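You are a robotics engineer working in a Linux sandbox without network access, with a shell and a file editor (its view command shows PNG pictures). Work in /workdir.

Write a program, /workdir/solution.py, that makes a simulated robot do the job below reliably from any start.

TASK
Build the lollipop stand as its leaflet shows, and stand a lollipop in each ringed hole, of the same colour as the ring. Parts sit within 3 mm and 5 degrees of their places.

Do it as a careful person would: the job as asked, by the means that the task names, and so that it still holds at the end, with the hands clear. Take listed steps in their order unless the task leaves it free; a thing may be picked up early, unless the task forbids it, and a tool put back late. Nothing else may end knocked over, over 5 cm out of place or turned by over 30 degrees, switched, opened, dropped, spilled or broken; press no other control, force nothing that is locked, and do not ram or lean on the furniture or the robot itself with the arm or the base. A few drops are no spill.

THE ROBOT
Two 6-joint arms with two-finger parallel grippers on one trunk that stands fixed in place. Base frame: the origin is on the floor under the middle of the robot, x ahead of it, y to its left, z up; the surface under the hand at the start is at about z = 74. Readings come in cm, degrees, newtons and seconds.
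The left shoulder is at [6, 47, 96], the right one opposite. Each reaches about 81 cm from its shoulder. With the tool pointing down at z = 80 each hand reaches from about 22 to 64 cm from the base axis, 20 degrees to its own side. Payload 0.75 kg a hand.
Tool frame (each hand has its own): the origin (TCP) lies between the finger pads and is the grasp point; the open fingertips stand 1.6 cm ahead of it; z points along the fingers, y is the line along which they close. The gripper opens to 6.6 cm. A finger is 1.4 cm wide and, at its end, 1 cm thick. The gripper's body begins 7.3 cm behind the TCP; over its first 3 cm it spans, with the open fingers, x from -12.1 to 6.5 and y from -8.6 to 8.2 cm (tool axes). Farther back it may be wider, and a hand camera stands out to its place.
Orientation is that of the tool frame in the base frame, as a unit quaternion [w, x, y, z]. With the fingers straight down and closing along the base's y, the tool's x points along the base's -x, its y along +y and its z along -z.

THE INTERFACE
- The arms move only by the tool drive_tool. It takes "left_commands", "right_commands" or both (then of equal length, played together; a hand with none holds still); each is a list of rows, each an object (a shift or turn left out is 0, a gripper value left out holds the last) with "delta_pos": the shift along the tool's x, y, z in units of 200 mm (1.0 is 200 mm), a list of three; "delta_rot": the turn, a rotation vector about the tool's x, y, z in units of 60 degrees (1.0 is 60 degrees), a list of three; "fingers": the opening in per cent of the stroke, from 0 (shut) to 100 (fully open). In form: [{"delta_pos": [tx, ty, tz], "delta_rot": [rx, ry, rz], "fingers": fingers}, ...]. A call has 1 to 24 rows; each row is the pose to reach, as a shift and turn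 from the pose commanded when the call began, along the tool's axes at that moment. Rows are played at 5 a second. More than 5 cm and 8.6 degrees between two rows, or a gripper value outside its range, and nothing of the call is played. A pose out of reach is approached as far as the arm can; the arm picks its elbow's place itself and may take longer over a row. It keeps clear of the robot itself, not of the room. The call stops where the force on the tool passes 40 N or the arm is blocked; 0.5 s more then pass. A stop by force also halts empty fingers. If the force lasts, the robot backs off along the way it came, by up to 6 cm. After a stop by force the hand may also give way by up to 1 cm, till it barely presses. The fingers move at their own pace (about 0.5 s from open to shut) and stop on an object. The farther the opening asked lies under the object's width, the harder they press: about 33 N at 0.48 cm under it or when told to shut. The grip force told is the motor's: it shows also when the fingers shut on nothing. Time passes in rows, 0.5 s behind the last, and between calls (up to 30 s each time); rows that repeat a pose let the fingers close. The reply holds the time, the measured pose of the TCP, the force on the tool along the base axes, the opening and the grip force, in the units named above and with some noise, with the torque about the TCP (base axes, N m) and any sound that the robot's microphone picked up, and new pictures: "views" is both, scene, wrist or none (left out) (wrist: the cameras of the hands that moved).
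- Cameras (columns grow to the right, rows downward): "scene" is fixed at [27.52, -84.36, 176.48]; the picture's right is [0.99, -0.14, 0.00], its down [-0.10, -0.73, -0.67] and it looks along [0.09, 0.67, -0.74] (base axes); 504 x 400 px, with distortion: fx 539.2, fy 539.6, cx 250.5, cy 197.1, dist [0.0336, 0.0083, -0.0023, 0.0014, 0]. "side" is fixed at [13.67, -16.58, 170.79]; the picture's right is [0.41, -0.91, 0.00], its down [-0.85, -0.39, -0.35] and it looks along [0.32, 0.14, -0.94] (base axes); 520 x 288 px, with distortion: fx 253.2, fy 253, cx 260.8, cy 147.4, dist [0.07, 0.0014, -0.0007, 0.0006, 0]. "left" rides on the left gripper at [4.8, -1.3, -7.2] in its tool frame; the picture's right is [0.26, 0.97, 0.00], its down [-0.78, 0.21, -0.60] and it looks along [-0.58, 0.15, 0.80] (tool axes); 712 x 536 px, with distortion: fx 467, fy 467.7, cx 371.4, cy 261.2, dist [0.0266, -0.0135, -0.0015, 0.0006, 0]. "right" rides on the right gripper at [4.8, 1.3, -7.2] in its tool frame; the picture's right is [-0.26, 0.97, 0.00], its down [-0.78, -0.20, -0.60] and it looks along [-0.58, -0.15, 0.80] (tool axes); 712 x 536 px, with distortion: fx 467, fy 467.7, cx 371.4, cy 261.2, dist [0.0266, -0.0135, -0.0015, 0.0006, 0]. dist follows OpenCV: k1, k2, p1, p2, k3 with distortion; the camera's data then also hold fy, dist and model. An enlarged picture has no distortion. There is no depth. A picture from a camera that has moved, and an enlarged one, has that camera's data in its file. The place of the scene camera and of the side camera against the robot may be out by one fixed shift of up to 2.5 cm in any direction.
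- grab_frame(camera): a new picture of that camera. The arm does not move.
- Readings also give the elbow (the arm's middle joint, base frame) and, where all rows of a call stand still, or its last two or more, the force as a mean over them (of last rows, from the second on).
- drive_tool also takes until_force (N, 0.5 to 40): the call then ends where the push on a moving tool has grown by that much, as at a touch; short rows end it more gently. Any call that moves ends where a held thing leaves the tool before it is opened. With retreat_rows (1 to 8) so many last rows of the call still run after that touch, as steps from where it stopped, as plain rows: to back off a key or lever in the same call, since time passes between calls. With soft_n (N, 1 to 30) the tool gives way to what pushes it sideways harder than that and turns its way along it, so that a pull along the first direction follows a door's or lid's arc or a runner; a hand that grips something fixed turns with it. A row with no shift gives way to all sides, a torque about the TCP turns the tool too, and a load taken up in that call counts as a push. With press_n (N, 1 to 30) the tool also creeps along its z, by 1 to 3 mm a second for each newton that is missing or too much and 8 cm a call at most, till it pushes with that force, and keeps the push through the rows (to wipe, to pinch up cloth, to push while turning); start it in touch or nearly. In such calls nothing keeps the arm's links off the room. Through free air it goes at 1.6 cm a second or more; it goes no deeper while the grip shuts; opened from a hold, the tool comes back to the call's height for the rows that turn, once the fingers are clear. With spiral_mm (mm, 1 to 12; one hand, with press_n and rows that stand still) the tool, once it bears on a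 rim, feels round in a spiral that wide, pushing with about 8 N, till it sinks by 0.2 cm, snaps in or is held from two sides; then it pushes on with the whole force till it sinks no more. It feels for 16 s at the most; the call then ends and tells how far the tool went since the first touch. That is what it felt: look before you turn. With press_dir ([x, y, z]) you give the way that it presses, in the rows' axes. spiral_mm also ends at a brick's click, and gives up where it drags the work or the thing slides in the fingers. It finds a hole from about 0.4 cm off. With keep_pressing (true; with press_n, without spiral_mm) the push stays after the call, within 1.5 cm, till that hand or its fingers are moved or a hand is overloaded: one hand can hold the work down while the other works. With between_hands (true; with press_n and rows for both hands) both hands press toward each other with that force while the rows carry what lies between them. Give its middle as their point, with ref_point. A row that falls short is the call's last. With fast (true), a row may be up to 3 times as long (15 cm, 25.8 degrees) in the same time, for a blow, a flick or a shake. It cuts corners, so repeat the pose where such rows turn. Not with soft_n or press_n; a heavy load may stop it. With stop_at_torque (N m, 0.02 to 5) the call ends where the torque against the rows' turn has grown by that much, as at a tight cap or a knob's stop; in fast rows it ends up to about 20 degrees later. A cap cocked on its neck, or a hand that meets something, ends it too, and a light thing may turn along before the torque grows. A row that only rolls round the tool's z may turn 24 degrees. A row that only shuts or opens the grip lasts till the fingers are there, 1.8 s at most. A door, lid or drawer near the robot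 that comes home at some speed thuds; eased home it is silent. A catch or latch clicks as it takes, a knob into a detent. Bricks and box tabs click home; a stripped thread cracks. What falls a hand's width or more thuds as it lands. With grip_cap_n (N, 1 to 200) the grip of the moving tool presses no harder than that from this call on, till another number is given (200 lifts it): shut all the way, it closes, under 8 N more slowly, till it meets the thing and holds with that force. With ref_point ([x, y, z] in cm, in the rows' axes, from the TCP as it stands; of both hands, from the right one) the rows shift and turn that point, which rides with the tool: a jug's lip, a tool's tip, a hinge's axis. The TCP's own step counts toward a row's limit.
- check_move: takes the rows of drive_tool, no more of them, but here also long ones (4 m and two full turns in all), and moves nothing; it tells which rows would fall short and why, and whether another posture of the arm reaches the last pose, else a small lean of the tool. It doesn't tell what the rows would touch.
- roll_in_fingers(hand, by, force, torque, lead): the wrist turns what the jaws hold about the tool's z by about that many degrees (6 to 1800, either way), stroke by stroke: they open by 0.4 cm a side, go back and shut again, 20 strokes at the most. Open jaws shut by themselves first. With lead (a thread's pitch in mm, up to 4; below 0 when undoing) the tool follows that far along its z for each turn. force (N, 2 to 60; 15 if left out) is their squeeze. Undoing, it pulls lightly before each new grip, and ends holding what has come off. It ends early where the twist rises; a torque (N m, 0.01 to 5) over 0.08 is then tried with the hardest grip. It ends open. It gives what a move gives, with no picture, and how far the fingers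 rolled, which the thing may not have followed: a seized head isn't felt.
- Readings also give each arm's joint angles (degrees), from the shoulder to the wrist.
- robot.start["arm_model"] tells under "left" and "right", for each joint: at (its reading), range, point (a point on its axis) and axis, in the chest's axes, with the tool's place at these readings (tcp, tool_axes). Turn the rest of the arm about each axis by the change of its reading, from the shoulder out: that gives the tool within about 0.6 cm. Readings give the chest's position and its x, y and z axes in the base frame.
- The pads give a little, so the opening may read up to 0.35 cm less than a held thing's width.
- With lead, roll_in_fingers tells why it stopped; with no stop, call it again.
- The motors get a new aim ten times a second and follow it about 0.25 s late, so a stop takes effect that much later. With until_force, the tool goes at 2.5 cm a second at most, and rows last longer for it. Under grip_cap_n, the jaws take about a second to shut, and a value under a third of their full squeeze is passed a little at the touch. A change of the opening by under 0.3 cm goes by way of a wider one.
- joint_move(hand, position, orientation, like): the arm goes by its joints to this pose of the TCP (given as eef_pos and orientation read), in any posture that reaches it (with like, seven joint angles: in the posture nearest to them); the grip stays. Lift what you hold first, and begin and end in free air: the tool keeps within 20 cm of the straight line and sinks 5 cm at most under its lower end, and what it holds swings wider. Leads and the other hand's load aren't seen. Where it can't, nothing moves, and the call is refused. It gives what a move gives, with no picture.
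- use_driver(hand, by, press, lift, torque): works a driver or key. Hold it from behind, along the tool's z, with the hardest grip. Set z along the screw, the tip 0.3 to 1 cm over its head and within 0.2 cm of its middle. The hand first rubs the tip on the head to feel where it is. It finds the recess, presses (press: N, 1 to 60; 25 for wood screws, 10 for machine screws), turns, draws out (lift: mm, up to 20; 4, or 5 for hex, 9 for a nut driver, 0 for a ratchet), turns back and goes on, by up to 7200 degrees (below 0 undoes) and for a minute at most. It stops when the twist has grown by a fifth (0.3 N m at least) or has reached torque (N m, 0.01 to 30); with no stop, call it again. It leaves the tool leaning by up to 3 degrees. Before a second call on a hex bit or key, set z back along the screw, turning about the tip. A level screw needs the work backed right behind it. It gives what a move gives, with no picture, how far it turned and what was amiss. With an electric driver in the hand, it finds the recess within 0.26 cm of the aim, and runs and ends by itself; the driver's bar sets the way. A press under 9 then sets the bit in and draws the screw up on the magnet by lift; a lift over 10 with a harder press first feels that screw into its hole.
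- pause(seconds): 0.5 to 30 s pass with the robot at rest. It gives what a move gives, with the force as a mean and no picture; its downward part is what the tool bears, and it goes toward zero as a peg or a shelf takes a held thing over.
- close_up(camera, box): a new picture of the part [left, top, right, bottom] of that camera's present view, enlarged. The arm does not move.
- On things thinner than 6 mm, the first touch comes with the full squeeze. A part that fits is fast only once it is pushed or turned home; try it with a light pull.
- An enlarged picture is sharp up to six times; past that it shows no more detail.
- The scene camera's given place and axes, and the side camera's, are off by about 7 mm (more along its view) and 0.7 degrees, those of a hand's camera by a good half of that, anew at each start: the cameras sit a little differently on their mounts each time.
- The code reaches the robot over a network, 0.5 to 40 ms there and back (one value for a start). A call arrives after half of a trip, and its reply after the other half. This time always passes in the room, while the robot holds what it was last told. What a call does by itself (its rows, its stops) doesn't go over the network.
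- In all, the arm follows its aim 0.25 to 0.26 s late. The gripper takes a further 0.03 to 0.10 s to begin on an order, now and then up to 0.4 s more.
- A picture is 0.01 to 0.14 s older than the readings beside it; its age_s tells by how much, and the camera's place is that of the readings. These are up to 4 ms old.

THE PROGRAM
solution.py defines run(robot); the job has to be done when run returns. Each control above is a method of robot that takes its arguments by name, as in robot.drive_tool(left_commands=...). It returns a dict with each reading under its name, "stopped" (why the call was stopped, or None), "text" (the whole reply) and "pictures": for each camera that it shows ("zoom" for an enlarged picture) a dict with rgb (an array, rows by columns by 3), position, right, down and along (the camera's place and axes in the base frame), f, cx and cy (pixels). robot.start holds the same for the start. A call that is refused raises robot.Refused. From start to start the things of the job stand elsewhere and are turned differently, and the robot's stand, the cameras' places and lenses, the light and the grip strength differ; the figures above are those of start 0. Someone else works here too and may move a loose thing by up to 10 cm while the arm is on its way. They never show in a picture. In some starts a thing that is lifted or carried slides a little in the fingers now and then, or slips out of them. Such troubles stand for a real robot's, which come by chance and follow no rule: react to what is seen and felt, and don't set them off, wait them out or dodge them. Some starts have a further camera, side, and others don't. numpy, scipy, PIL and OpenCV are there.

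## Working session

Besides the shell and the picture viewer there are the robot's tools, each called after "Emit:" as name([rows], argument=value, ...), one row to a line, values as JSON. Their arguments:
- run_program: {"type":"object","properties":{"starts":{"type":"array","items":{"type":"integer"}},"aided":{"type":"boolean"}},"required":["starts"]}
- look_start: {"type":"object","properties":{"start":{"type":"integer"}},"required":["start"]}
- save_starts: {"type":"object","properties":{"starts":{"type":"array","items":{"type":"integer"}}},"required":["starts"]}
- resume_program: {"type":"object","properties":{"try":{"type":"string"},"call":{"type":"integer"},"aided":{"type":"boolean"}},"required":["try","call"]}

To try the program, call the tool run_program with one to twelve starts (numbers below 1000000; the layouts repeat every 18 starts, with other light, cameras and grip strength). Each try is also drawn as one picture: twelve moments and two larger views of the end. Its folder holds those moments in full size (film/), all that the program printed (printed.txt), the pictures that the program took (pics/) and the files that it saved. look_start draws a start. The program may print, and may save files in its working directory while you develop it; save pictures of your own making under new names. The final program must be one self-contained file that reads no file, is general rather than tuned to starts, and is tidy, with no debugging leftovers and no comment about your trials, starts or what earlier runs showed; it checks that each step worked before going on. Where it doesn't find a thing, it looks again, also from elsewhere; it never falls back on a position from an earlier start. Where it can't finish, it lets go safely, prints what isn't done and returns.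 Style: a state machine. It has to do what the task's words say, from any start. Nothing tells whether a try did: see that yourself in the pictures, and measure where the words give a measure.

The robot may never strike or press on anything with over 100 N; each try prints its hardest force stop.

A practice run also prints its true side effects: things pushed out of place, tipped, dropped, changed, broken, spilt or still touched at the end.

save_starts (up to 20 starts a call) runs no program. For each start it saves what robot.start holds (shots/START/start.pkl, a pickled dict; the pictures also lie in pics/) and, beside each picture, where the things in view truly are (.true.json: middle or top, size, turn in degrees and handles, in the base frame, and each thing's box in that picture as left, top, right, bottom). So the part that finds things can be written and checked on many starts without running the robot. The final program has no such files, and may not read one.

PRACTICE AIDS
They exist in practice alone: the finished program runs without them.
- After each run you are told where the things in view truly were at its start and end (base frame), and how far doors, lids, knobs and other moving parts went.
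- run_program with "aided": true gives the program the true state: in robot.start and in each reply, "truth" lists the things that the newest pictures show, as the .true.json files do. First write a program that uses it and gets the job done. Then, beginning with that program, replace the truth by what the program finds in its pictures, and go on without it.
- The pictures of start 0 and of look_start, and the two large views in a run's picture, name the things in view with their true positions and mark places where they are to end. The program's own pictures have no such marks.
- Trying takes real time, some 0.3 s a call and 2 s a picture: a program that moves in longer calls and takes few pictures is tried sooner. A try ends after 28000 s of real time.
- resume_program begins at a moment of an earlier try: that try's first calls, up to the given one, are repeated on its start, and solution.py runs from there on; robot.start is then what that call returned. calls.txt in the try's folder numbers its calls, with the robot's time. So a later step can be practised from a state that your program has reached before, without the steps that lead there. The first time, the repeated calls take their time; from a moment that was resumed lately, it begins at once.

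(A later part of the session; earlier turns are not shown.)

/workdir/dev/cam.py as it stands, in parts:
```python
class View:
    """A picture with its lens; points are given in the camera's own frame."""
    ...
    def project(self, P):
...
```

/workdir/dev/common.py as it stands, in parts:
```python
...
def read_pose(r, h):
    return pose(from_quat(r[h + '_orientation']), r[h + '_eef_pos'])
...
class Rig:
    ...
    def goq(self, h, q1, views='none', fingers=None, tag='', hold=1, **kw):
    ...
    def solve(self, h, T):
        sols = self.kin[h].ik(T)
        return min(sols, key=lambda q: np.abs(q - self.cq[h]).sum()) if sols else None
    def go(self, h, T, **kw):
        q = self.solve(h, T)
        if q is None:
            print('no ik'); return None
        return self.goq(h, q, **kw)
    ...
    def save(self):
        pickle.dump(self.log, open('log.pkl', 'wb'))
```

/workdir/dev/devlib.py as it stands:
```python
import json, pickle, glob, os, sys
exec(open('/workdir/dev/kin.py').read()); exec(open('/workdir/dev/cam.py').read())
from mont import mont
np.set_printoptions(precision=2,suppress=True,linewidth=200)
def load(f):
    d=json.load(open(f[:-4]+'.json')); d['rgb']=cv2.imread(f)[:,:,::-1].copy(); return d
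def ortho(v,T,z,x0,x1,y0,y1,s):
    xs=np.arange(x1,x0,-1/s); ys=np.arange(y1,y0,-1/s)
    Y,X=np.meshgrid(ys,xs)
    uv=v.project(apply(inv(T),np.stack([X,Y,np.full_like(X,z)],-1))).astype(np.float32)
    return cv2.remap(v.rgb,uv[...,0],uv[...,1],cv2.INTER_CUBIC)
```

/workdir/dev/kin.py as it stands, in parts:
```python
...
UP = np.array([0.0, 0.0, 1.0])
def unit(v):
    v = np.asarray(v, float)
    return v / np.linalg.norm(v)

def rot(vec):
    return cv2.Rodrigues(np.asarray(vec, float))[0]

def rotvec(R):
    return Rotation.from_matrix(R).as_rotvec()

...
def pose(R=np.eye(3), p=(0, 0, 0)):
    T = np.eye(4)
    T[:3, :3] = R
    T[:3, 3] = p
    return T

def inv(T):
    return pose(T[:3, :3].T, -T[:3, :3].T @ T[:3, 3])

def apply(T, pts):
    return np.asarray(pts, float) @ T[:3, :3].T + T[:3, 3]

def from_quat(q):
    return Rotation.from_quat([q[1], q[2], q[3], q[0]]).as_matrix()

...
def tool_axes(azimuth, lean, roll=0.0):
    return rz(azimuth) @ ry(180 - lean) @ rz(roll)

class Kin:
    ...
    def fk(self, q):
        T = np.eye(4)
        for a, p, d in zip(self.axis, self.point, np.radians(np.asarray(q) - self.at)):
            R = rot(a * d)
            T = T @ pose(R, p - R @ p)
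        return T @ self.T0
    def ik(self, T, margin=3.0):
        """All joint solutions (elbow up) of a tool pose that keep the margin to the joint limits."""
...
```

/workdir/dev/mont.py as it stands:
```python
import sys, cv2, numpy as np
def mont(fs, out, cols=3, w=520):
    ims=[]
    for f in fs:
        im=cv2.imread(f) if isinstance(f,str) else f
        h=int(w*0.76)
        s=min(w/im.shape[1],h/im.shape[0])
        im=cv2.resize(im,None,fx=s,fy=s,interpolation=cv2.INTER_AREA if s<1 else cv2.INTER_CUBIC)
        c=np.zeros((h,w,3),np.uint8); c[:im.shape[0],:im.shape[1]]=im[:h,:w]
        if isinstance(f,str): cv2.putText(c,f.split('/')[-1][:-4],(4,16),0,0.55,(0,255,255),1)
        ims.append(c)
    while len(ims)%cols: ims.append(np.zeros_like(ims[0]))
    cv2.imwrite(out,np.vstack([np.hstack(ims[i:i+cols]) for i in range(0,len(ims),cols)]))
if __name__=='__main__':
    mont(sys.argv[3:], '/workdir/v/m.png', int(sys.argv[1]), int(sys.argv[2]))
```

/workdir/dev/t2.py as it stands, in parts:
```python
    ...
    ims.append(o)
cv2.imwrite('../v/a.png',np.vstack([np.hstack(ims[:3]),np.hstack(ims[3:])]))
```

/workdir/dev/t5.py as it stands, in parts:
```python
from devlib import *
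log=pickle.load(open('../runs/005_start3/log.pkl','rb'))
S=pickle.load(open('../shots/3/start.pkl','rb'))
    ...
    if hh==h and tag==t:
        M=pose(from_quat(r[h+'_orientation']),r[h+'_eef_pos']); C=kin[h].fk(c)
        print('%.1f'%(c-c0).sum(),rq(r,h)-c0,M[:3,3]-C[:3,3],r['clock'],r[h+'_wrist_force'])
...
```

Emit:
run_program(starts=[3])

```text
start 3: the program ran to its end; ended at 78 s after 76 calls; force stops 0; side effects: none; picture: runs/006_start3/film.png
truly, at the start (base frame, cm): stand post middle [44.5, -22.7, 79.5], turned -105.0 degrees; stand post middle [42.7, -29.5, 79.5], turned -105.0 degrees; stand shelf middle [29.3, -3.5, 74.9], turned -90.0 degrees; lollipop sign middle [52.5, -28.5, 80.7], turned -105.0 degrees; purple lollipop middle [51.9, 8.7, 74.9], turned -78.0 degrees; blue lollipop middle [28.5, 11.7, 74.9], turned 60.0 degrees; pink lollipop middle [47.4, 25.9, 74.9], turned 111.0 degrees; red lollipop middle [38.4, 21.3, 78.8], turned -176.0 degrees; yellow lollipop middle [37.9, 26.6, 74.9], turned -95.0 degrees; green lollipop middle [54.3, 0.6, 74.9], turned -53.0 degrees; orange lollipop middle [30.3, -22.4, 74.9], turned 117.0 degrees; brown lollipop middle [38.4, 14.7, 78.8], turned -129.0 degrees; lollipop holder middle [41.8, 18.0, 75.0], turned -90.0 degrees; stand base middle [41.8, -3.5, 75.3], turned -90.0 degrees; folded orange t-shirt middle [42.0, 44.5, 77.1], turned -89.0 degrees; parts holder middle [47.9, -27.3, 75.0], turned -105.0 degrees
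truly, at the end (base frame, cm): stand post middle [44.5, -22.7, 79.5], turned -105.0 degrees; stand post middle [42.7, -29.5, 79.5], turned -105.0 degrees; stand shelf middle [29.3, -3.5, 74.9], turned -90.0 degrees; lollipop sign middle [52.5, -28.5, 80.7], turned -105.0 degrees; purple lollipop middle [51.9, 8.7, 74.9], turned -78.0 degrees; blue lollipop middle [28.5, 11.7, 74.9], turned 60.0 degrees; pink lollipop middle [47.4, 25.9, 74.9], turned 111.0 degrees; red lollipop middle [38.4, 21.3, 78.8], turned -176.0 degrees; yellow lollipop middle [37.9, 26.6, 74.9], turned -95.0 degrees; green lollipop middle [54.3, 0.6, 74.9], turned -53.0 degrees; orange lollipop middle [30.3, -22.4, 74.9], turned 117.0 degrees; stand base middle [41.8, -3.5, 75.3], turned -90.0 degrees; brown lollipop middle [38.4, 14.7, 78.8], turned -129.0 degrees; lollipop holder middle [41.8, 18.0, 75.0], turned -90.0 degrees; lollipop leaflet middle [68.2, -3.5, 87.3], turned -90.0 degrees; green toffee middle [33.5, -42.5, 75.2], turned -89.0 degrees
0]
step2 1 58.7 dp [ 0.09  0.31 -0.49] dq [-0.15  0.27  0.49 -0.83  0.2   0.84] [-1.7, 2.8, -1.3]
step2 1 59.4 dp [ 0.09  0.34 -0.6 ] dq [-0.15  0.36  0.46 -0.84  0.33  1.  ] [-1.0, 0.9, -0.9]
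step2 1 60.1 dp [ 0.07  0.33 -0.7 ] dq [-0.05  0.43  0.54 -0.76  0.26  0.85] [-1.0, 1.7, -1.4]
step2 1 60.9 dp [ 0.05  0.32 -0.79] dq [-0.05  0.51  0.52 -0.67  0.29  0.71] [0.2, 0.4, -1.0]
step2 1 61.6 dp [ 0.04  0.32 -0.9 ] dq [-0.05  0.59  0.59 -0.69  0.11  0.76] [-1.2, -1.0, -1.4]
step2 -1 62.4 dp [ 0.04  0.31 -0.78] dq [-0.05  0.51  0.52 -0.37  0.19  0.51] [-0.3, -0.6, -0.8]
step2 -1 63.1 dp [ 0.05  0.3  -0.65] dq [-0.05  0.33  0.44 -0.36  0.26  0.25] [0.8, -1.0, -0.1]
step2 -1 63.8 dp [ 0.04  0.27 -0.51] dq [-0.05  0.26  0.26 -0.14  0.33 -0.  ] [-0.8, 0.6, -0.8]
step2 -1 64.6 dp [ 0.07  0.19 -0.35] dq [-0.05  0.17  0.19 -0.23  0.2  -0.16] [0.6, 0.0, 0.4]
step2 -1 65.3 dp [ 0.08  0.19 -0.23] dq [-0.05  0.09  0.11 -0.11  0.27 -0.22] [0.2, 0.4, 0.9]
step2 -1 66.1 dp [ 0.1   0.17 -0.1 ] dq [-0.05  0.01  0.04 -0.09  0.34 -0.37] [0.4, 0.2, 0.1]
step2 -1 66.8 dp [0.12 0.17 0.05] dq [-0.05 -0.07 -0.04  0.03  0.31 -0.43] [-0.7, 0.4, 0.8]
z -1 67.5 dp [0.15 0.03 0.66] dq [-0.05 -0.48 -0.29 -0.07  0.24 -0.23] [0.2, -1.3, 1.2]
z -1 68.3 dp [0.19 0.02 0.78] dq [-0.05 -0.51 -0.34 -0.16  0.26 -0.25] [0.4, -0.5, 0.4]
z -1 69.0 dp [ 0.18 -0.01  0.75] dq [-0.05 -0.44 -0.36 -0.13  0.26 -0.28] [1.0, -0.2, 1.1]
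z -1 69.8 dp [ 0.18 -0.01  0.7 ] dq [-0.05 -0.49 -0.37 -0.08  0.25 -0.22] [0.4, -0.7, 1.5]
z -1 70.5 dp [ 0.21 -0.06  0.72] dq [-0.05 -0.35 -0.46 -0.12  0.22 -0.28] [0.7, -1.3, 1.4]
z 1 71.2 dp [0.16 0.05 0.05] dq [-0.05  0.11 -0.07 -0.38  0.15  0.48] [0.5, 0.6, -0.3]
z 1 72.0 dp [ 0.08  0.14 -0.56] dq [-0.05  0.56  0.24 -0.63  0.06  0.72] [-0.3, 0.3, -0.6]
z 1 72.7 dp [ 0.    0.29 -1.26] dq [-0.05  0.89  0.46 -0.56  0.06  0.55] [-0.4, -1.1, -2.1]
z 1 73.5 dp [-0.02  0.29 -1.62] dq [-0.05  1.22  0.61 -0.57  0.04  0.67] [-0.6, -0.4, -1.9]
z 1 74.2 dp [-0.03  0.29 -1.66] dq [-0.05  1.23  0.66 -0.67  0.01  0.77] [-0.8, -0.4, -2.7]
z -1 75.0 dp [ 0.04  0.22 -1.01] dq [-0.05  0.82  0.31 -0.27  0.24 -0.03] [0.4, -1.7, -1.0]
z -1 75.7 dp [ 0.1   0.09 -0.36] dq [-0.05  0.39 -0.04 -0.16  0.26 -0.15] [-0.9, -0.4, 0.3]
z -1 76.4 dp [ 0.2  -0.02  0.31] dq [-0.05 -0.04 -0.36 -0.13  0.26 -0.18] [0.0, -0.3, 0.8]
z -1 77.2 dp [ 0.21 -0.12  0.61] dq [-0.05 -0.19 -0.57 -0.18  0.15 -0.22] [0.1, -0.8, 2.4]
z -1 77.9 dp [ 0.25 -0.13  0.61] dq [-0.05 -0.15 -0.56 -0.22  0.22 -0.08] [0.9, 0.3, 0.9]
```

```bash
cd /workdir; cat $(ls -d runs/* | tail -1)/printed.txt | head -62 | sed 's/  */ /g'
```

```text
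go 10.2 dp [0.35 0.15 0.8 ] dq [-0.25 -0.47 -0.44 -0.37 0.51 0.57] [0.4, -1.0, 1.4]
pause 11.2 dp [0.33 0.16 0.76] dq [-0.15 -0.47 -0.44 -0.37 0.41 0.57] [0.0, 0.1, 1.1]
pause 12.2 dp [0.3 0.12 0.73] dq [-0.15 -0.37 -0.34 -0.37 0.41 0.47] [0.1, -0.1, -0.1]
pause 13.2 dp [0.29 0.12 0.7 ] dq [-0.15 -0.37 -0.34 -0.37 0.41 0.47] [0.1, -0.4, 1.6]
pause 14.3 dp [0.3 0.13 0.68] dq [-0.15 -0.37 -0.34 -0.37 0.41 0.47] [-0.4, -0.8, 0.9]
pause 15.3 dp [0.29 0.14 0.65] dq [-0.15 -0.37 -0.34 -0.37 0.41 0.47] [-0.4, -0.2, 1.2]
pause 16.3 dp [0.29 0.13 0.61] dq [-0.15 -0.37 -0.34 -0.37 0.41 0.47] [-0.4, 0.4, 0.3]
pause5 21.8 dp [0.22 0.15 0.5 ] dq [-0.15 -0.27 -0.24 -0.37 0.41 0.47] [-0.3, -0.1, 1.2]
zero 22.6 dp [0.21 0.15 0.48] dq [-0.15 -0.27 -0.14 -0.37 0.41 0.47] [0.1, -0.1, 0.4]
zero 23.3 dp [0.2 0.15 0.47] dq [-0.15 -0.27 -0.14 -0.37 0.41 0.47] [0.6, 0.9, 0.5]
zero 24.1 dp [0.2 0.15 0.46] dq [-0.15 -0.27 -0.14 -0.37 0.41 0.47] [0.1, -0.2, 1.3]
zero 24.8 dp [0.19 0.15 0.45] dq [-0.05 -0.27 -0.14 -0.37 0.41 0.47] [-0.6, -0.1, 1.0]
zero 25.5 dp [0.21 0.15 0.43] dq [-0.05 -0.27 -0.14 -0.37 0.41 0.47] [-0.3, 0.4, 1.4]
zero 26.3 dp [0.2 0.15 0.42] dq [-0.05 -0.27 -0.14 -0.37 0.41 0.47] [-0.1, 0.7, 0.8]
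zero5 27.8 dp [0.19 0.15 0.4 ] dq [-0.05 -0.27 -0.14 -0.47 0.41 0.47] [0.0, 0.0, -0.1]
zero10 30.4 dp [0.18 0.14 0.36] dq [-0.05 -0.27 -0.14 -0.47 0.41 0.47] [-0.1, 0.1, 0.0]
zero24 35.7 dp [0.15 0.13 0.3 ] dq [-0.05 -0.17 -0.04 -0.47 0.41 0.47] [-0.1, 0.1, 0.3]
step0 1 36.4 dp [0.05 0.12 0.3 ] dq [ 0.06 -0.25 0.11 -0.58 0.47 0.65] [-0.7, 1.7, 0.4]
step0 1 37.2 dp [-0.06 0.1 0.2 ] dq [ 0.16 -0.24 0.25 -0.68 0.43 0.83] [-1.9, 1.4, 0.6]
step0 1 37.9 dp [-0.17 0.08 0.21] dq [ 0.27 -0.32 0.29 -0.79 0.4 0.91] [-1.7, 2.2, 0.7]
step0 1 38.7 dp [-0.27 0.05 0.21] dq [ 0.38 -0.41 0.44 -0.9 0.36 1.09] [-1.8, 2.2, 1.1]
step0 1 39.4 dp [-0.29 0.07 0.11] dq [ 0.39 -0.39 0.58 -0.91 0.42 0.97] [-1.9, 3.5, 0.5]
step0 1 40.1 dp [-0.38 0.07 0.08] dq [ 0.5 -0.48 0.73 -1.02 0.48 1.05] [-1.6, 3.2, 0.3]
step0 1 40.9 dp [-0.33 0.1 -0.02] dq [ 0.41 -0.37 0.77 -1.03 0.44 1.04] [-1.2, 3.5, -0.5]
step0 -1 41.6 dp [-0.22 0.08 0. ] dq [ 0.3 -0.28 0.53 -0.82 0.38 0.85] [-2.1, 3.7, -0.2]
step0 -1 42.4 dp [-0.12 0.08 0.01] dq [ 0.19 -0.19 0.38 -0.71 0.32 0.67] [-1.4, 3.1, -0.3]
step0 -1 43.1 dp [-0.01 0.08 0.02] dq [ 0.08 -0.11 0.14 -0.6 0.26 0.49] [-0.6, 1.9, 0.1]
step0 -1 43.9 dp [0.1 0.08 0.02] dq [-0.03 -0.02 -0.01 -0.49 0.2 0.31] [-0.4, 0.9, -0.1]
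step0 -1 44.6 dp [0.21 0.1 0.03] dq [-0.14 0.16 -0.15 -0.48 0.23 0.13] [0.9, 1.3, 0.8]
step0 -1 45.3 dp [0.34 0.1 0.08] dq [-0.24 0.25 -0.29 -0.58 0.17 0.25] [0.8, -0.6, 0.1]
step0 -1 46.1 dp [0.43 0.12 0.06] dq [-0.35 0.33 -0.34 -0.57 0.11 0.17] [1.9, -1.3, 0.4]
step1 1 46.8 dp [ 0.36 0.13 -0.15] dq [-0.29 0.48 -0.29 -0.74 0.2 0.44] [1.2, -2.2, -0.8]
step1 1 47.5 dp [ 0.35 0.03 -0.16] dq [-0.23 0.53 -0.55 -0.6 0.3 0.31] [1.3, -2.2, -0.7]
step1 1 48.3 dp [ 0.31 0.01 -0.35] dq [-0.07 0.69 -0.5 -0.47 0.39 0.18] [2.2, -2.5, -0.1]
step1 1 49.0 dp [ 0.2 0.01 -0.6 ] dq [-0.01 0.84 -0.25 -0.63 0.29 0.25] [1.9, -2.8, -0.4]
step1 1 49.8 dp [ 0.15 -0.05 -0.72] dq [ 0.05 0.99 -0.31 -0.5 0.28 0.12] [1.3, -3.2, -0.4]
step1 1 50.5 dp [ 0.14 -0.13 -0.74] dq [ 0.11 1.14 -0.56 -0.46 0.37 -0. ] [2.3, -3.4, -1.3]
step1 1 51.2 dp [ 0.07 -0.11 -0.87] dq [ 0.18 1.19 -0.31 -0.63 0.37 0.17] [2.0, -5.0, -1.0]
step1 -1 52.0 dp [ 0.07 0. -0.83] dq [ 0.11 0.94 -0.06 -0.76 0.27 0.4 ] [1.7, -3.4, -1.0]
step1 -1 52.7 dp [ 0.08 0.12 -0.82] dq [ 0.05 0.79 0.19 -0.9 0.18 0.52] [0.9, -1.2, -1.6]
step1 -1 53.5 dp [ 0.09 0.24 -0.8 ] dq [-0.01 0.64 0.45 -0.83 0.19 0.65] [-0.1, -0.1, -0.1]
step1 -1 54.2 dp [ 0.09 0.36 -0.8 ] dq [-0.07 0.49 0.6 -0.87 0.19 0.78] [-0.6, 0.8, -0.7]
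step1 -1 55.0 dp [ 0.11 0.42 -0.68] dq [-0.13 0.33 0.65 -0.8 0.2 0.91] [-2.2, 1.8, -0.7]
step1 -1 55.7 dp [ 0.17 0.44 -0.52] dq [-0.19 0.18 0.61 -0.74 0.3 0.84] [-1.1, 3.5, -0.9]
step1 -1 56.5 dp [ 0.1 0.39 -0.33] dq [-0.15 0.03 0.56 -0.87 0.31 0.97] [-1.1, 2.0, -0.7]
step2 1 57.2 dp [ 0.09 0.38 -0.43] dq [-0.15 0.11 0.64 -0.89 0.24 1.03] [-0.3, 2.5, -0.7]
step2 1 57.9 dp [ 0.08 0.39 -0.54] dq [-0.15 0.19 0.71 -0.91 0.27 1.08] [-1.0, 1.8, -1.0]
step2 1 58.7 dp [ 0.09 0.31 -0.49] dq [-0.15 0.27 0.49 -0.83 0.2 0.84] [-1.7, 2.8, -1.3]
step2 1 59.4 dp [ 0.09 0.34 -0.6 ] dq [-0.15 0.36 0.46 -0.84 0.33 1. ] [-1.0, 0.9, -0.9]
step2 1 60.1 dp [ 0.07 0.33 -0.7 ] dq [-0.05 0.43 0.54 -0.76 0.26 0.85] [-1.0, 1.7, -1.4]
step2 1 60.9 dp [ 0.05 0.32 -0.79] dq [-0.05 0.51 0.52 -0.67 0.29 0.71] [0.2, 0.4, -1.0]
step2 1 61.6 dp [ 0.04 0.32 -0.9 ] dq [-0.05 0.59 0.59 -0.69 0.11 0.76] [-1.2, -1.0, -1.4]
step2 -1 62.4 dp [ 0.04 0.31 -0.78] dq [-0.05 0.51 0.52 -0.37 0.19 0.51] [-0.3, -0.6, -0.8]
step2 -1 63.1 dp [ 0.05 0.3 -0.65] dq [-0.05 0.33 0.44 -0.36 0.26 0.25] [0.8, -1.0, -0.1]
step2 -1 63.8 dp [ 0.04 0.27 -0.51] dq [-0.05 0.26 0.26 -0.14 0.33 -0. ] [-0.8, 0.6, -0.8]
step2 -1 64.6 dp [ 0.07 0.19 -0.35] dq [-0.05 0.17 0.19 -0.23 0.2 -0.16] [0.6, 0.0, 0.4]
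step2 -1 65.3 dp [ 0.08 0.19 -0.23] dq [-0.05 0.09 0.11 -0.11 0.27 -0.22] [0.2, 0.4, 0.9]
step2 -1 66.1 dp [ 0.1 0.17 -0.1 ] dq [-0.05 0.01 0.04 -0.09 0.34 -0.37] [0.4, 0.2, 0.1]
step2 -1 66.8 dp [0.12 0.17 0.05] dq [-0.05 -0.07 -0.04 0.03 0.31 -0.43] [-0.7, 0.4, 0.8]
z -1 67.5 dp [0.15 0.03 0.66] dq [-0.05 -0.48 -0.29 -0.07 0.24 -0.23] [0.2, -1.3, 1.2]
z -1 68.3 dp [0.19 0.02 0.78] dq [-0.05 -0.51 -0.34 -0.16 0.26 -0.25] [0.4, -0.5, 0.4]
z -1 69.0 dp [ 0.18 -0.01 0.75] dq [-0.05 -0.44 -0.36 -0.13 0.26 -0.28] [1.0, -0.2, 1.1]
```

```bash
cd /workdir/dev && cat > t6.py <<'EOF'
from devlib import *
from scipy.optimize import least_squares
D=pickle.load(open('e2.pkl','rb'))
S=pickle.load(open('../shots/3/start.pkl','rb'))
kin={h:Kin(S['arm_model'][h],np.array([0,0,96.])) for h in ('left','right')}
def dT(x): return pose(rot(x[:3]),x[3:6])
def axes(k,q):
    T=np.eye(4); out=[]
    for a,p,d in zip(k.axis,k.point,np.radians(q-k.at)):
        out.append((T[:3,:3]@a,apply(T,p)))
        R=rot(a*d); T=T@pose(R,p-R@p)
    return out,T@k.T0
def torque(k,q):
    ax,T=axes(k,q)
    el=ax[2][1]; wr=ax[4][1]; sh=ax[1][1]
    ms=[(1,0.8,(sh+el)/2),(2,0.9,(el+wr)/2),(5,0.9,apply(T,[-1,0,-12]))]
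    return np.array([sum(m*np.dot(np.cross(c-p,[0,0,-.0981]),a) for l,m,c in ms if l>=j) for j,(a,p) in enumerate(ax)])
for h in kin:
    k=kin[h]
    L=[d for d in D if d['h']==h and d['err']<0.4]
    L=[d for i,d in enumerate(L) if d['tag']=='rand' or i==0]
    X=inv(L[0]['M'])@L[0]['told']
    for d in L:
        Mp=d['told']@inv(X)
        d['qq']=min(k.ik(Mp,-5),key=lambda q:np.abs(q-d['q']).sum()); d['tau']=torque(k,d['qq'])
    def f(x,mode):
        out=[]
        for d in L:
            dq=x[:6].copy()
            if 's' in mode: dq=dq+x[6:12]*d['tau']
            if 'g' in mode: dq=dq+x[24:30]*(d['qq']-[50,30,80,0,50,0])/57.3
            if 'h' in mode: dq=dq+x[30:36]*np.sin(np.radians(d['qq']))+x[36:42]*np.cos(np.radians(d['qq']))
            T=k.fk(d['qq']+dq)
            if 'b' in mode: T=pose(p=k.shoulder)@dT(x[18:24]*[.01745,.01745,0,1,1,1])@pose(p=-k.shoulder)@T
            C=T@dT(x[12:18]*[.01745,.01745,.01745,1,1,1])@X
            E=inv(C)@d['C']
            out.append(np.r_[apply(E,[0,0,25])-[0,0,25],np.degrees(rotvec(E[:3,:3]))*.4])
        return np.r_[np.concatenate(out),x*.02]
    for mode in ('','s','sb','sbg','sbh'):
        r=least_squares(f,np.zeros(42),args=(mode,))
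        e=r.fun[:-42].reshape(-1,6)
        print(h,mode,len(L),'rms pos',np.sqrt((e[:,:3]**2).mean(0)),'rot',np.sqrt((e[:,3:]**2).mean(0))/.4)
        print('    off',r.x[:6],'sag',r.x[6:12],'cam',r.x[12:18],'base',r.x[18:24], *(['gain',r.x[24:30]] if 'g' in mode else []), *([r.x[30:]] if 'h' in mode else []))
    print('tau',np.mean([d['tau'] for d in L],0),np.std([d['tau'] for d in L],0))
    print(X)
EOF
python3 t6.py
```

```text
left  21 rms pos [0.09 0.1  0.13] rot [0.52 0.39 0.22]
    off [-1.67 -0.14 -0.41  3.04  1.94 -0.61] sag [ 0. -0. -0.  0. -0. -0.] cam [-0.25  0.12  0.61 -0.17  0.33  0.22] base [0. 0. 0. 0. 0. 0.]
left s 21 rms pos [0.07 0.1  0.11] rot [0.5  0.37 0.25]
    off [-1.71  0.53  2.89  3.14  1.72 -0.67] sag [ 0.   -0.06 -0.84 -0.45  1.03  2.77] cam [-0.27  0.1   0.67 -0.16  0.34  0.11] base [0. 0. 0. 0. 0. 0.]
left sb 21 rms pos [0.03 0.05 0.05] rot [0.45 0.25 0.18]
    off [-1.24 -1.31  1.79  2.37  1.99 -0.4 ] sag [ 0.    0.04 -0.34 -0.41 -0.56 -0.02] cam [-0.16  0.    0.4  -0.09  0.31 -0.11] base [-0.28  0.84  0.    0.53 -0.19 -0.39]
left sbg 21 rms pos [0.03 0.06 0.05] rot [0.43 0.24 0.18]
    off [-1.31 -0.03  1.71  2.34  1.95 -0.39] sag [ 0.   -0.15 -0.14  1.75 -0.05  0.47] cam [-0.15 -0.08  0.39 -0.22  0.33  0.13] base [-0.68  0.56  0.    0.69 -0.42 -0.53] gain [0.62 1.32 0.16 0.9  0.46 0.02]
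left sbh 21 rms pos [0.02 0.06 0.04] rot [0.42 0.24 0.18]
    off [-0.13 -0.06  0.52  2.1   1.75 -0.41] sag [-0.   -0.51  0.23  0.9  -0.51  0.97] cam [-0.16 -0.    0.41 -0.27  0.35  0.37] base [-0.83  0.46 -0.    0.73 -0.55 -0.6 ] [-0.37  4.33 -0.01  0.2   0.66  0.19 -1.56  0.62 -0.21  0.25  0.17  0.06]
tau [0.   8.47 4.11 0.1  0.2  0.02] [0.   0.7  0.08 0.16 0.08 0.02]
[[ 0.26 -0.78 -0.58  4.81]
 [ 0.97  0.21  0.15 -1.27]
 [ 0.   -0.6   0.8  -7.26]
 [ 0.    0.    0.    1.  ]]
right  21 rms pos [0.09 0.1  0.13] rot [0.4  0.5  0.13]
    off [-1.96  0.01 -0.39  3.56  1.83 -1.71] sag [-0. -0. -0.  0.  0. -0.] cam [ 0.23 -0.18 -1.71 -0.26 -0.15 -0.32] base [0. 0. 0. 0. 0. 0.]
right s 21 rms pos [0.08 0.1  0.12] rot [0.37 0.47 0.12]
    off [-2.01  0.47  2.34  3.65  1.92 -1.77] sag [-0.   -0.04 -0.71 -0.22 -0.56  0.56] cam [ 0.24 -0.23 -1.77 -0.26 -0.18 -0.41] base [0. 0. 0. 0. 0. 0.]
right sb 21 rms pos [0.06 0.05 0.07] rot [0.27 0.33 0.1 ]
    off [-1.57  0.35  0.91  3.17  1.67 -1.57] sag [ 0.    0.   -0.27  0.25  0.41  1.33] cam [ 0.17 -0.18 -1.57 -0.24 -0.15 -0.29] base [ 0.8   0.2  -0.    0.36 -0.16  0.05]
right sbg 21 rms pos [0.05 0.05 0.06] rot [0.26 0.32 0.11]
    off [-1.52  0.64  2.38  3.18  1.5  -1.56] sag [ 0.   -0.05 -0.49  0.85  0.56  2.08] cam [ 0.15 -0.13 -1.56 -0.18 -0.13 -0.46] base [ 1.02 -0.03 -0.    0.53 -0.02 -0.12] gain [-0.1  -0.2  -0.61  0.19 -0.24 -0.01]
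right sbh 21 rms pos [0.05 0.05 0.06] rot [0.27 0.33 0.09]
    off [-0.75  1.86  1.85  3.15  1.83 -1.56] sag [-0.   -0.16 -0.52  0.69  0.62  2.82] cam [ 0.16 -0.15 -1.56 -0.17 -0.13 -0.51] base [ 0.89  0.09  0.    0.47 -0.08 -0.09] [-0.72  0.19  0.43  0.34 -0.45 -0.11 -0.38 -0.47  0.68  0.03 -0.11  0.04]
tau [ 0.    7.32  4.   -0.    0.17  0.  ] [0.   1.21 0.12 0.19 0.11 0.03]
[[-0.26 -0.78 -0.58  5.02]
 [ 0.97 -0.21 -0.15  1.3 ]
 [-0.   -0.6   0.8  -7.22]
 [ 0.    0.    0.    1.  ]]
```

```bash
cd /workdir/dev && cat >> common.py <<'EOF'
    def rows(self, h, qs, views='none', fingers=None, tag='', **kw):
        k = self.kin[h]; C = inv(k.fk(self.cq[h])); rows = []
        for q in qs:
            D = C @ k.fk(q)
            rows.append({'delta_pos': (D[:3, 3] / 20).tolist(), 'delta_rot': (rotvec(D[:3, :3]) / math.radians(60)).tolist()})
            if fingers is not None: rows[-1]['fingers'] = fingers
        r = self.r = self.robot.drive_tool(**{h + '_commands': rows}, views=views, **kw)
        self.cq[h] = np.array(qs[-1], float)
        self.log.append((tag, h, self.cq[h].copy(), r))
        if r['stopped']: print('STOP', r['stopped'])
        return r
EOF
cat > e4.py <<'EOF'
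def run(robot):
    g = Rig(robot)
    h = 'left'
    g.go('right', pose(tool_axes(-20, 0), [30, -55, 105]))
    sc = View(robot.start['pictures']['scene'])
    p = np.array([52, -8, 97.])
    view = unit(p - sc.told[:3, 3]); z = unit(np.cross(view, UP))
    for name, x, fingers in (('side', np.cross(view, z), 100), ('front', view, 100), ('front', view, 0)):
        T = pose(np.column_stack([x, np.cross(z, x), z]), p)
        g.go(h, T, fingers=fingers, hold=4)
        uv = sc.project(apply(inv(sc.told), apply(T, [0, 0, -10])))
        box = [max(0, int(uv[0] - 126)), max(0, int(uv[1] - 100)), int(uv[0] + 126), int(uv[1] + 100)]
        r = robot.close_up(camera='scene', box=box)
        g.log.append((name, h, g.cq[h], dict(g.r, pictures=r['pictures'])))
        print([t for t in r['truth'] if 'leaflet' in t['name']])
    for f in (0, 20, 40, 100):
        g.goq(h, g.cq[h], fingers=f, hold=4, views='wrist', tag='fingers')
    k = g.kin[h]
    d = np.array([0.35, 0.8, 0.55, 0.55, 0.35, 0.45])
    rng = np.random.default_rng(0)
    T0 = pose(tool_axes(-25, 55, 180), [43, -5, 96])
    g.go(h, T0)
    for name, amps in (('a', [2, -2, 2, -2, 1.7, -1.7, 1.4, -1.4, 1.1, -1.1, 0]), ('b', [1.6, 1.6, -1.5, -1.5, 1.3, 1.3, -1.1, -1.1, .9, .9, -.7, -.7, 0]), ('c', [2.5, -2.5, 2.5, -2.5, 2.5, -2.5, 2.2, -2.2, 1.9, -1.9, 1.6, -1.6, 1.3, -1.3, 1, -1, 0])):
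        bias = np.zeros(6)
        for i in range(5):
            T = T0.copy(); T[:3, 3] += rng.uniform(-.5, .5, 3)
            q = g.solve(h, T); out = []
            for it in range(3):
                sg = np.array([1, 1, -1, 1, 1, 1])
                r = g.rows(h, [q + bias + a * d * sg for a in amps])
                M = read_pose(r, h)
                qm = g.solve(h, M)
                out.append(M[:3, 3] - T[:3, 3])
                bias += (q - qm) * 0.7
            print(name, *out, 'bias', bias)
    g.save()
EOF
cat kin.py cam.py common.py e4.py > ../solution.py
```

```text
(no output)
```

Emit:
run_program(starts=[2], aided=true)

```text
start 2: the program ran to its end; ended at 174 s after 57 calls; force stops 0; side effects: none; picture: runs/007_start2/film.png
truly, at the start (base frame, cm): stand post middle [48.7, -29.6, 79.5], turned -94.0 degrees; stand post middle [48.1, -36.5, 79.5], turned -94.0 degrees; stand shelf middle [34.3, -15.3, 74.9], turned 89.0 degrees; lollipop sign middle [57.6, -33.8, 80.7], turned -94.0 degrees; purple lollipop middle [28.7, 18.9, 74.7], turned 70.0 degrees; blue lollipop middle [46.6, 23.1, 74.9], turned -115.0 degrees; pink lollipop middle [60.7, 13.5, 74.9], turned 175.0 degrees; red lollipop middle [65.6, 23.5, 74.9], turned 12.0 degrees; yellow lollipop middle [33.5, 24.5, 74.9], turned 87.0 degrees; green lollipop middle [59.5, -2.8, 74.9], turned -148.0 degrees; orange lollipop middle [30.8, 5.9, 74.9], turned 178.0 degrees; brown lollipop middle [43.4, 9.7, 78.8], turned -129.0 degrees; lollipop holder middle [46.8, 13.0, 75.0], turned -90.0 degrees; folded orange t-shirt middle [47.0, 39.5, 77.1], turned -89.0 degrees; folded orange t-shirt middle [47.3, 39.9, 75.0], turned -91.0 degrees; stand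 base middle [46.8, -8.5, 75.3], turned -90.0 degrees
truly, at the end (base frame, cm): stand post middle [48.7, -29.6, 79.5], turned -94.0 degrees; stand post middle [48.1, -36.5, 79.5], turned -94.0 degrees; stand shelf middle [34.3, -15.3, 74.9], turned 89.0 degrees; lollipop sign middle [57.6, -33.8, 80.7], turned -94.0 degrees; purple lollipop middle [28.7, 18.9, 74.7], turned 70.0 degrees; blue lollipop middle [46.6, 23.1, 74.9], turned -115.0 degrees; pink lollipop middle [60.7, 13.5, 74.9], turned 175.0 degrees; red lollipop middle [65.6, 23.5, 74.9], turned 12.0 degrees; yellow lollipop middle [33.5, 24.5, 74.9], turned 87.0 degrees; green lollipop middle [59.5, -2.8, 74.9], turned -148.0 degrees; orange lollipop middle [30.8, 5.9, 74.9], turned 178.0 degrees; brown lollipop middle [43.4, 9.7, 78.8], turned -129.0 degrees; stand base middle [46.8, -8.5, 75.3], turned -90.0 degrees; lollipop holder middle [46.8, 13.0, 75.0], turned -90.0 degrees; purple toffee middle [37.0, -53.0, 75.2], turned 172.0 degrees; green toffee middle [37.1, -58.1, 75.2], turned 77.0 degrees
[{'name': 'lollipop leaflet', 'centre': [73.2, -8.5, 87.3], 'size': [42.0, 19.3, 26.5], 'yaw': -90.0, 'tilt': 0, 'foot_top_z': [74.0, 100.5]}]
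[{'name': 'lollipop leaflet', 'centre': [73.2, -8.5, 87.3], 'size': [42.0, 19.3, 26.5], 'yaw': -90.0, 'tilt': 0, 'foot_top_z': [74.0, 100.5]}]
[{'name': 'lollipop leaflet', 'centre': [73.2, -8.5, 87.3], 'size': [42.0, 19.3, 26.5], 'yaw': -90.0, 'tilt': 0, 'foot_top_z': [74.0, 100.5]}]
a [ 0.09  0.08 -0.45] [ 0.07 -0.05 -0.52] [-0.16  0.08 -0.26] bias [-0.03 -0.81  0.11 -0.11 -0.38  0.4 ]
a [ 0.09  0.02 -0.1 ] [-0.07  0.06  0.1 ] [ 0.   -0.03  0.1 ] bias [-0.03 -0.72 -0.05  0.31 -0.31  0.07]
a [-0.1  -0.11  0.12] [-0.02  0.21 -0.09] [ 0.16  0.08 -0.  ] bias [ 0.03 -0.62 -0.12  0.09 -0.49  0.19]
a [ 0.07 -0.16  0.09] [-0.08 -0.04 -0.05] [ 0.02 -0.11  0.07] bias [ 0.02 -0.75  0.07  0.41 -0.09  0.08]
a [-0.05  0.11  0.04] [ 0.05 -0.12  0.19] [-0.04 -0.13 -0.17] bias [-0.02 -0.86  0.4   0.02 -0.16  0.43]
b [ 0.12 -0.15 -0.75] [-0.06  0.09 -0.24] [ 0.06 -0.1   0.11] bias [-0.04 -0.92  0.51  0.21 -0.24  0.15]
b [-0.06  0.07 -0.1 ] [0.05 0.04 0.  ] [ 0.08  0.07 -0.17] bias [ 0.04 -0.99  0.41  0.06 -0.33  0.22]
b [-0.07 -0.03  0.07] [-0.18  0.04  0.06] [-0.   -0.02  0.04] bias [-0.07 -0.68  0.18 -0.23 -0.29  0.59]
b [ 0.11 -0.04  0.  ] [ 0.12  0.07 -0.02] [-0.11  0.08 -0.1 ] bias [ 0.03 -0.75  0.15 -0.17 -0.27  0.68]
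b [ 0.03 -0.09  0.3 ] [-0.01 -0.01  0.01] [-0.07  0.12 -0.31] bias [-0.03 -0.68 -0.04  0.19 -0.26  0.24]
c [ 0.15  0.22 -0.47] [ 0.06 -0.09 -0.36] [-0.15 -0.09 -0.04] bias [-0.08 -0.69  0.17  0.39 -0.4   0.1 ]
c [-0.1   0.01 -0.15] [0.02 0.05 0.02] [0.09 0.01 0.12] bias [-0.03 -0.63  0.14  0.13 -0.46  0.35]
c [-0.07 -0.08 -0.06] [-0.07  0.15  0.13] [ 0.11 -0.2  -0.12] bias [-0.09 -0.75  0.15  0.53 -0.3  -0.16]
c [-0.05  0.01 -0.09] [ 0.04 -0.03  0.28] [ 0.07  0.07 -0.24] bias [ 0.   -0.8   0.32 -0.02 -0.39  0.36]
c [ 0.04  0.07 -0.21] [-0.07  0.02  0.25] [-0.15  0.1  -0.  ] bias [-0.06 -0.46 -0.16 -0.07 -0.44  0.3 ]
```

```bash
cd /workdir; R=$(ls -d runs/* | tail -1); head -5 $R/printed.txt; cd dev; cat > t7.py <<'EOF'
from devlib import *
R=sorted(glob.glob('../runs/*'))[-1]
log=pickle.load(open(R+'/log.pkl','rb'))
ims=[]
for tag,h,c,r in log:
    if tag in('side','front'):
        v=View(r['pictures']['zoom']); M=pose(from_quat(r[h+'_orientation']),r[h+'_eef_pos'])
        s=16
        A,Z=np.meshgrid(np.arange(-15,15,1/s),np.arange(-30,5,1/s))
        P=np.stack([A,0*A,Z] if tag=='side' else [0*A,A,Z],-1)
        uv=v.project(apply(inv(v.told)@M,P)).astype(np.float32)
        im=cv2.remap(v.rgb,uv[...,0],uv[...,1],cv2.INTER_CUBIC)[:,:,::-1]
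        im=(255*(im/255.)**.55).astype(np.uint8).copy()
        for a in range(-15,15,5): cv2.line(im,((a+15)*s,0),((a+15)*s,35*s),(0,200,0),1); cv2.putText(im,str(a),((a+15)*s+2,12),0,.4,(0,0,255))
        for a in range(-30,5,5): cv2.line(im,(0,(a+30)*s),(30*s,(a+30)*s),(0,200,0),1); cv2.putText(im,str(a),(2,(a+30)*s-2),0,.4,(0,0,255))
        ims.append(im)
a=np.hstack(ims)
b=np.hstack([cv2.resize((255*(r['pictures'][h]['rgb'][:,:,::-1]/255.)**.55).astype(np.uint8),(360,271)) for tag,h,c,r in log if tag=='fingers'])
print([r[h+'_finger_gap'] for tag,h,c,r in log if tag=='fingers'])
cv2.imwrite('../v/a.png',np.vstack([a,b]))
EOF
python3 t7.py
```

```text
[{'name': 'lollipop leaflet', 'centre': [73.2, -8.5, 87.3], 'size': [42.0, 19.3, 26.5], 'yaw': -90.0, 'tilt': 0, 'foot_top_z': [74.0, 100.5]}]
[{'name': 'lollipop leaflet', 'centre': [73.2, -8.5, 87.3], 'size': [42.0, 19.3, 26.5], 'yaw': -90.0, 'tilt': 0, 'foot_top_z': [74.0, 100.5]}]
[{'name': 'lollipop leaflet', 'centre': [73.2, -8.5, 87.3], 'size': [42.0, 19.3, 26.5], 'yaw': -90.0, 'tilt': 0, 'foot_top_z': [74.0, 100.5]}]
a [ 0.09  0.08 -0.45] [ 0.07 -0.05 -0.52] [-0.16  0.08 -0.26] bias [-0.03 -0.81  0.11 -0.11 -0.38  0.4 ]
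a [ 0.09  0.02 -0.1 ] [-0.07  0.06  0.1 ] [ 0.   -0.03  0.1 ] bias [-0.03 -0.72 -0.05  0.31 -0.31  0.07]
[0.0, 1.3, 2.64, 6.61]
```

View /workdir/v/a.png

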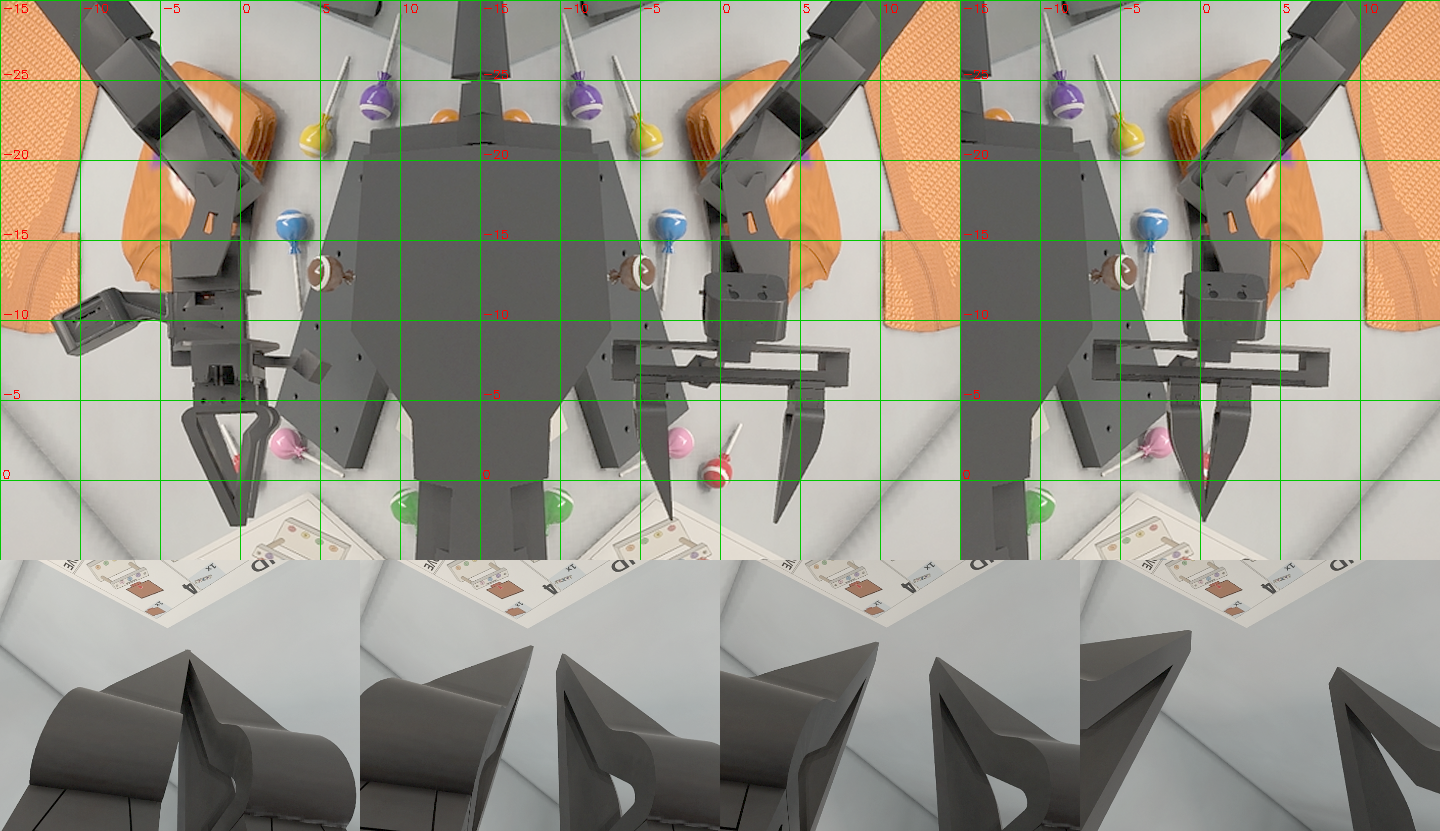

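```bash
cd /workdir/dev; cat > t8.py <<'EOF'
from devlib import *
log=pickle.load(open('../runs/007_start2/log.pkl','rb'))
F=[r for tag,h,c,r in log if tag=='fingers']
ims=[]
for r in (F[2],F[3]):
    im=(255*(r['pictures']['left']['rgb'][:,:,::-1]/255.)**.5).astype(np.uint8).copy()
    for a in range(0,712,50): cv2.line(im,(a,0),(a,6),(0,0,255)); cv2.putText(im,str(a),(a-10,18),0,.35,(0,0,255))
    for a in range(0,536,50): cv2.line(im,(0,a),(6,a),(0,0,255)); cv2.putText(im,str(a),(8,a+4),0,.35,(0,0,255))
    ims.append(im)
top=np.hstack(ims)
cr=[]
for r in F:
    g=r['pictures']['left']['rgb'].mean(2)
    m=(g<0.5*np.median(g[130:170,250:500])).astype(np.uint8); m[:125]=0
    cs,_=cv2.findContours(m,cv2.RETR_EXTERNAL,cv2.CHAIN_APPROX_NONE)
    print(r['left_finger_gap'],[cv2.approxPolyDP(c,1.3,True).reshape(-1,2).tolist() for c in cs if len(c)>200])
cv2.imwrite('../v/a.png',top)
ims=[]
for s in (0,3,10):
    S=pickle.load(open(f'../shots/{s}/start.pkl','rb'))
    v=View(S['pictures']['side'])
    for z in (74,):
        o=ortho(v,v.told,z,0,100,-70,70,3.4)[:,:,::-1].copy()
        for x in range(0,100,10): cv2.line(o,(0,int((100-x)*3.4)),(476,int((100-x)*3.4)),(0,255,0)); cv2.putText(o,str(x),(2,int((100-x)*3.4)-2),0,.35,(0,0,255))
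        ims.append(o)
cv2.imwrite('../v/b.png',np.hstack(ims))
EOF
python3 t8.py
```

```text
0.0 [[[0, 169], [0, 171], [9, 176], [70, 227], [126, 270], [105, 297], [93, 317], [78, 350], [63, 396], [59, 417], [58, 444], [3, 535], [313, 535], [318, 481], [332, 440], [346, 453], [349, 453], [349, 450], [351, 450], [350, 535], [685, 535], [683, 530], [696, 509], [702, 489], [704, 469], [703, 449], [697, 420], [690, 402], [671, 373], [653, 357], [635, 348], [578, 341], [564, 334], [528, 303], [379, 184], [375, 178], [367, 177], [359, 183], [244, 235], [197, 260], [202, 261], [202, 263], [156, 251], [141, 257], [126, 270]]]
1.3 [[[0, 268], [0, 535], [233, 535], [272, 408], [277, 397], [287, 403], [303, 418], [304, 417], [353, 459], [352, 460], [355, 460], [355, 462], [360, 465], [359, 466], [369, 475], [369, 477], [370, 475], [380, 486], [379, 487], [392, 493], [392, 491], [394, 491], [395, 535], [711, 535], [711, 367], [691, 359], [626, 352], [626, 350], [629, 350], [617, 345], [578, 314], [405, 186], [399, 185], [387, 221], [392, 376], [393, 482], [278, 392], [333, 212], [342, 170], [336, 169], [168, 228], [122, 247], [69, 233], [49, 235], [32, 242], [20, 250]]]
2.64 [[[0, 171], [0, 173], [72, 229], [57, 232], [63, 235], [59, 236], [0, 219], [0, 535], [187, 535], [242, 381], [248, 370], [284, 401], [289, 403], [302, 416], [348, 451], [370, 477], [371, 476], [372, 478], [373, 476], [376, 481], [386, 487], [394, 494], [393, 495], [403, 502], [407, 508], [412, 509], [411, 513], [413, 512], [414, 515], [416, 514], [418, 516], [416, 517], [417, 519], [414, 520], [415, 523], [409, 527], [414, 529], [411, 530], [410, 533], [407, 531], [406, 535], [404, 533], [406, 535], [410, 535], [411, 533], [412, 535], [711, 535], [711, 366], [677, 362], [655, 350], [608, 315], [435, 194], [427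, 192], [414, 225], [428, 448], [430, 509], [428, 504], [419, 500], [404, 489], [399, 483], [347, 445], [329, 429], [248, 367], [306, 203], [313, 163], [305, 162], [106, 218], [75, 229]]]
6.61 [[[508, 212], [492, 243], [492, 250], [541, 535], [664, 535], [653, 497], [643, 474], [575, 343], [576, 342], [664, 445], [711, 462], [711, 332], [513, 212]], [[0, 167], [0, 535], [34, 535], [158, 298], [161, 301], [160, 302], [171, 308], [186, 323], [189, 323], [190, 326], [214, 345], [219, 346], [217, 347], [223, 350], [228, 356], [232, 357], [234, 361], [261, 383], [265, 384], [282, 401], [287, 403], [310, 424], [348, 453], [350, 458], [356, 461], [361, 470], [365, 471], [367, 475], [376, 481], [377, 485], [381, 485], [385, 491], [386, 490], [388, 493], [391, 492], [415, 517], [411, 529], [409, 524], [411, 520], [408, 521], [410, 523], [410, 529], [406, 535], [508, 535], [495, 532], [491, 529], [489, 530], [488, 528], [483, 528], [483, 526], [480, 526], [478, 523], [476, 523], [476, 527], [474, 524], [470, 525], [469, 522], [468, 524], [465, 524], [460, 520], [458, 522], [460, 522], [460, 524], [455, 524], [455, 519], [451, 518], [449, 520], [447, 517], [447, 520], [441, 516], [443, 514], [440, 515], [422, 504], [158, 297], [217, 183], [220, 140], [205, 139]]]
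```

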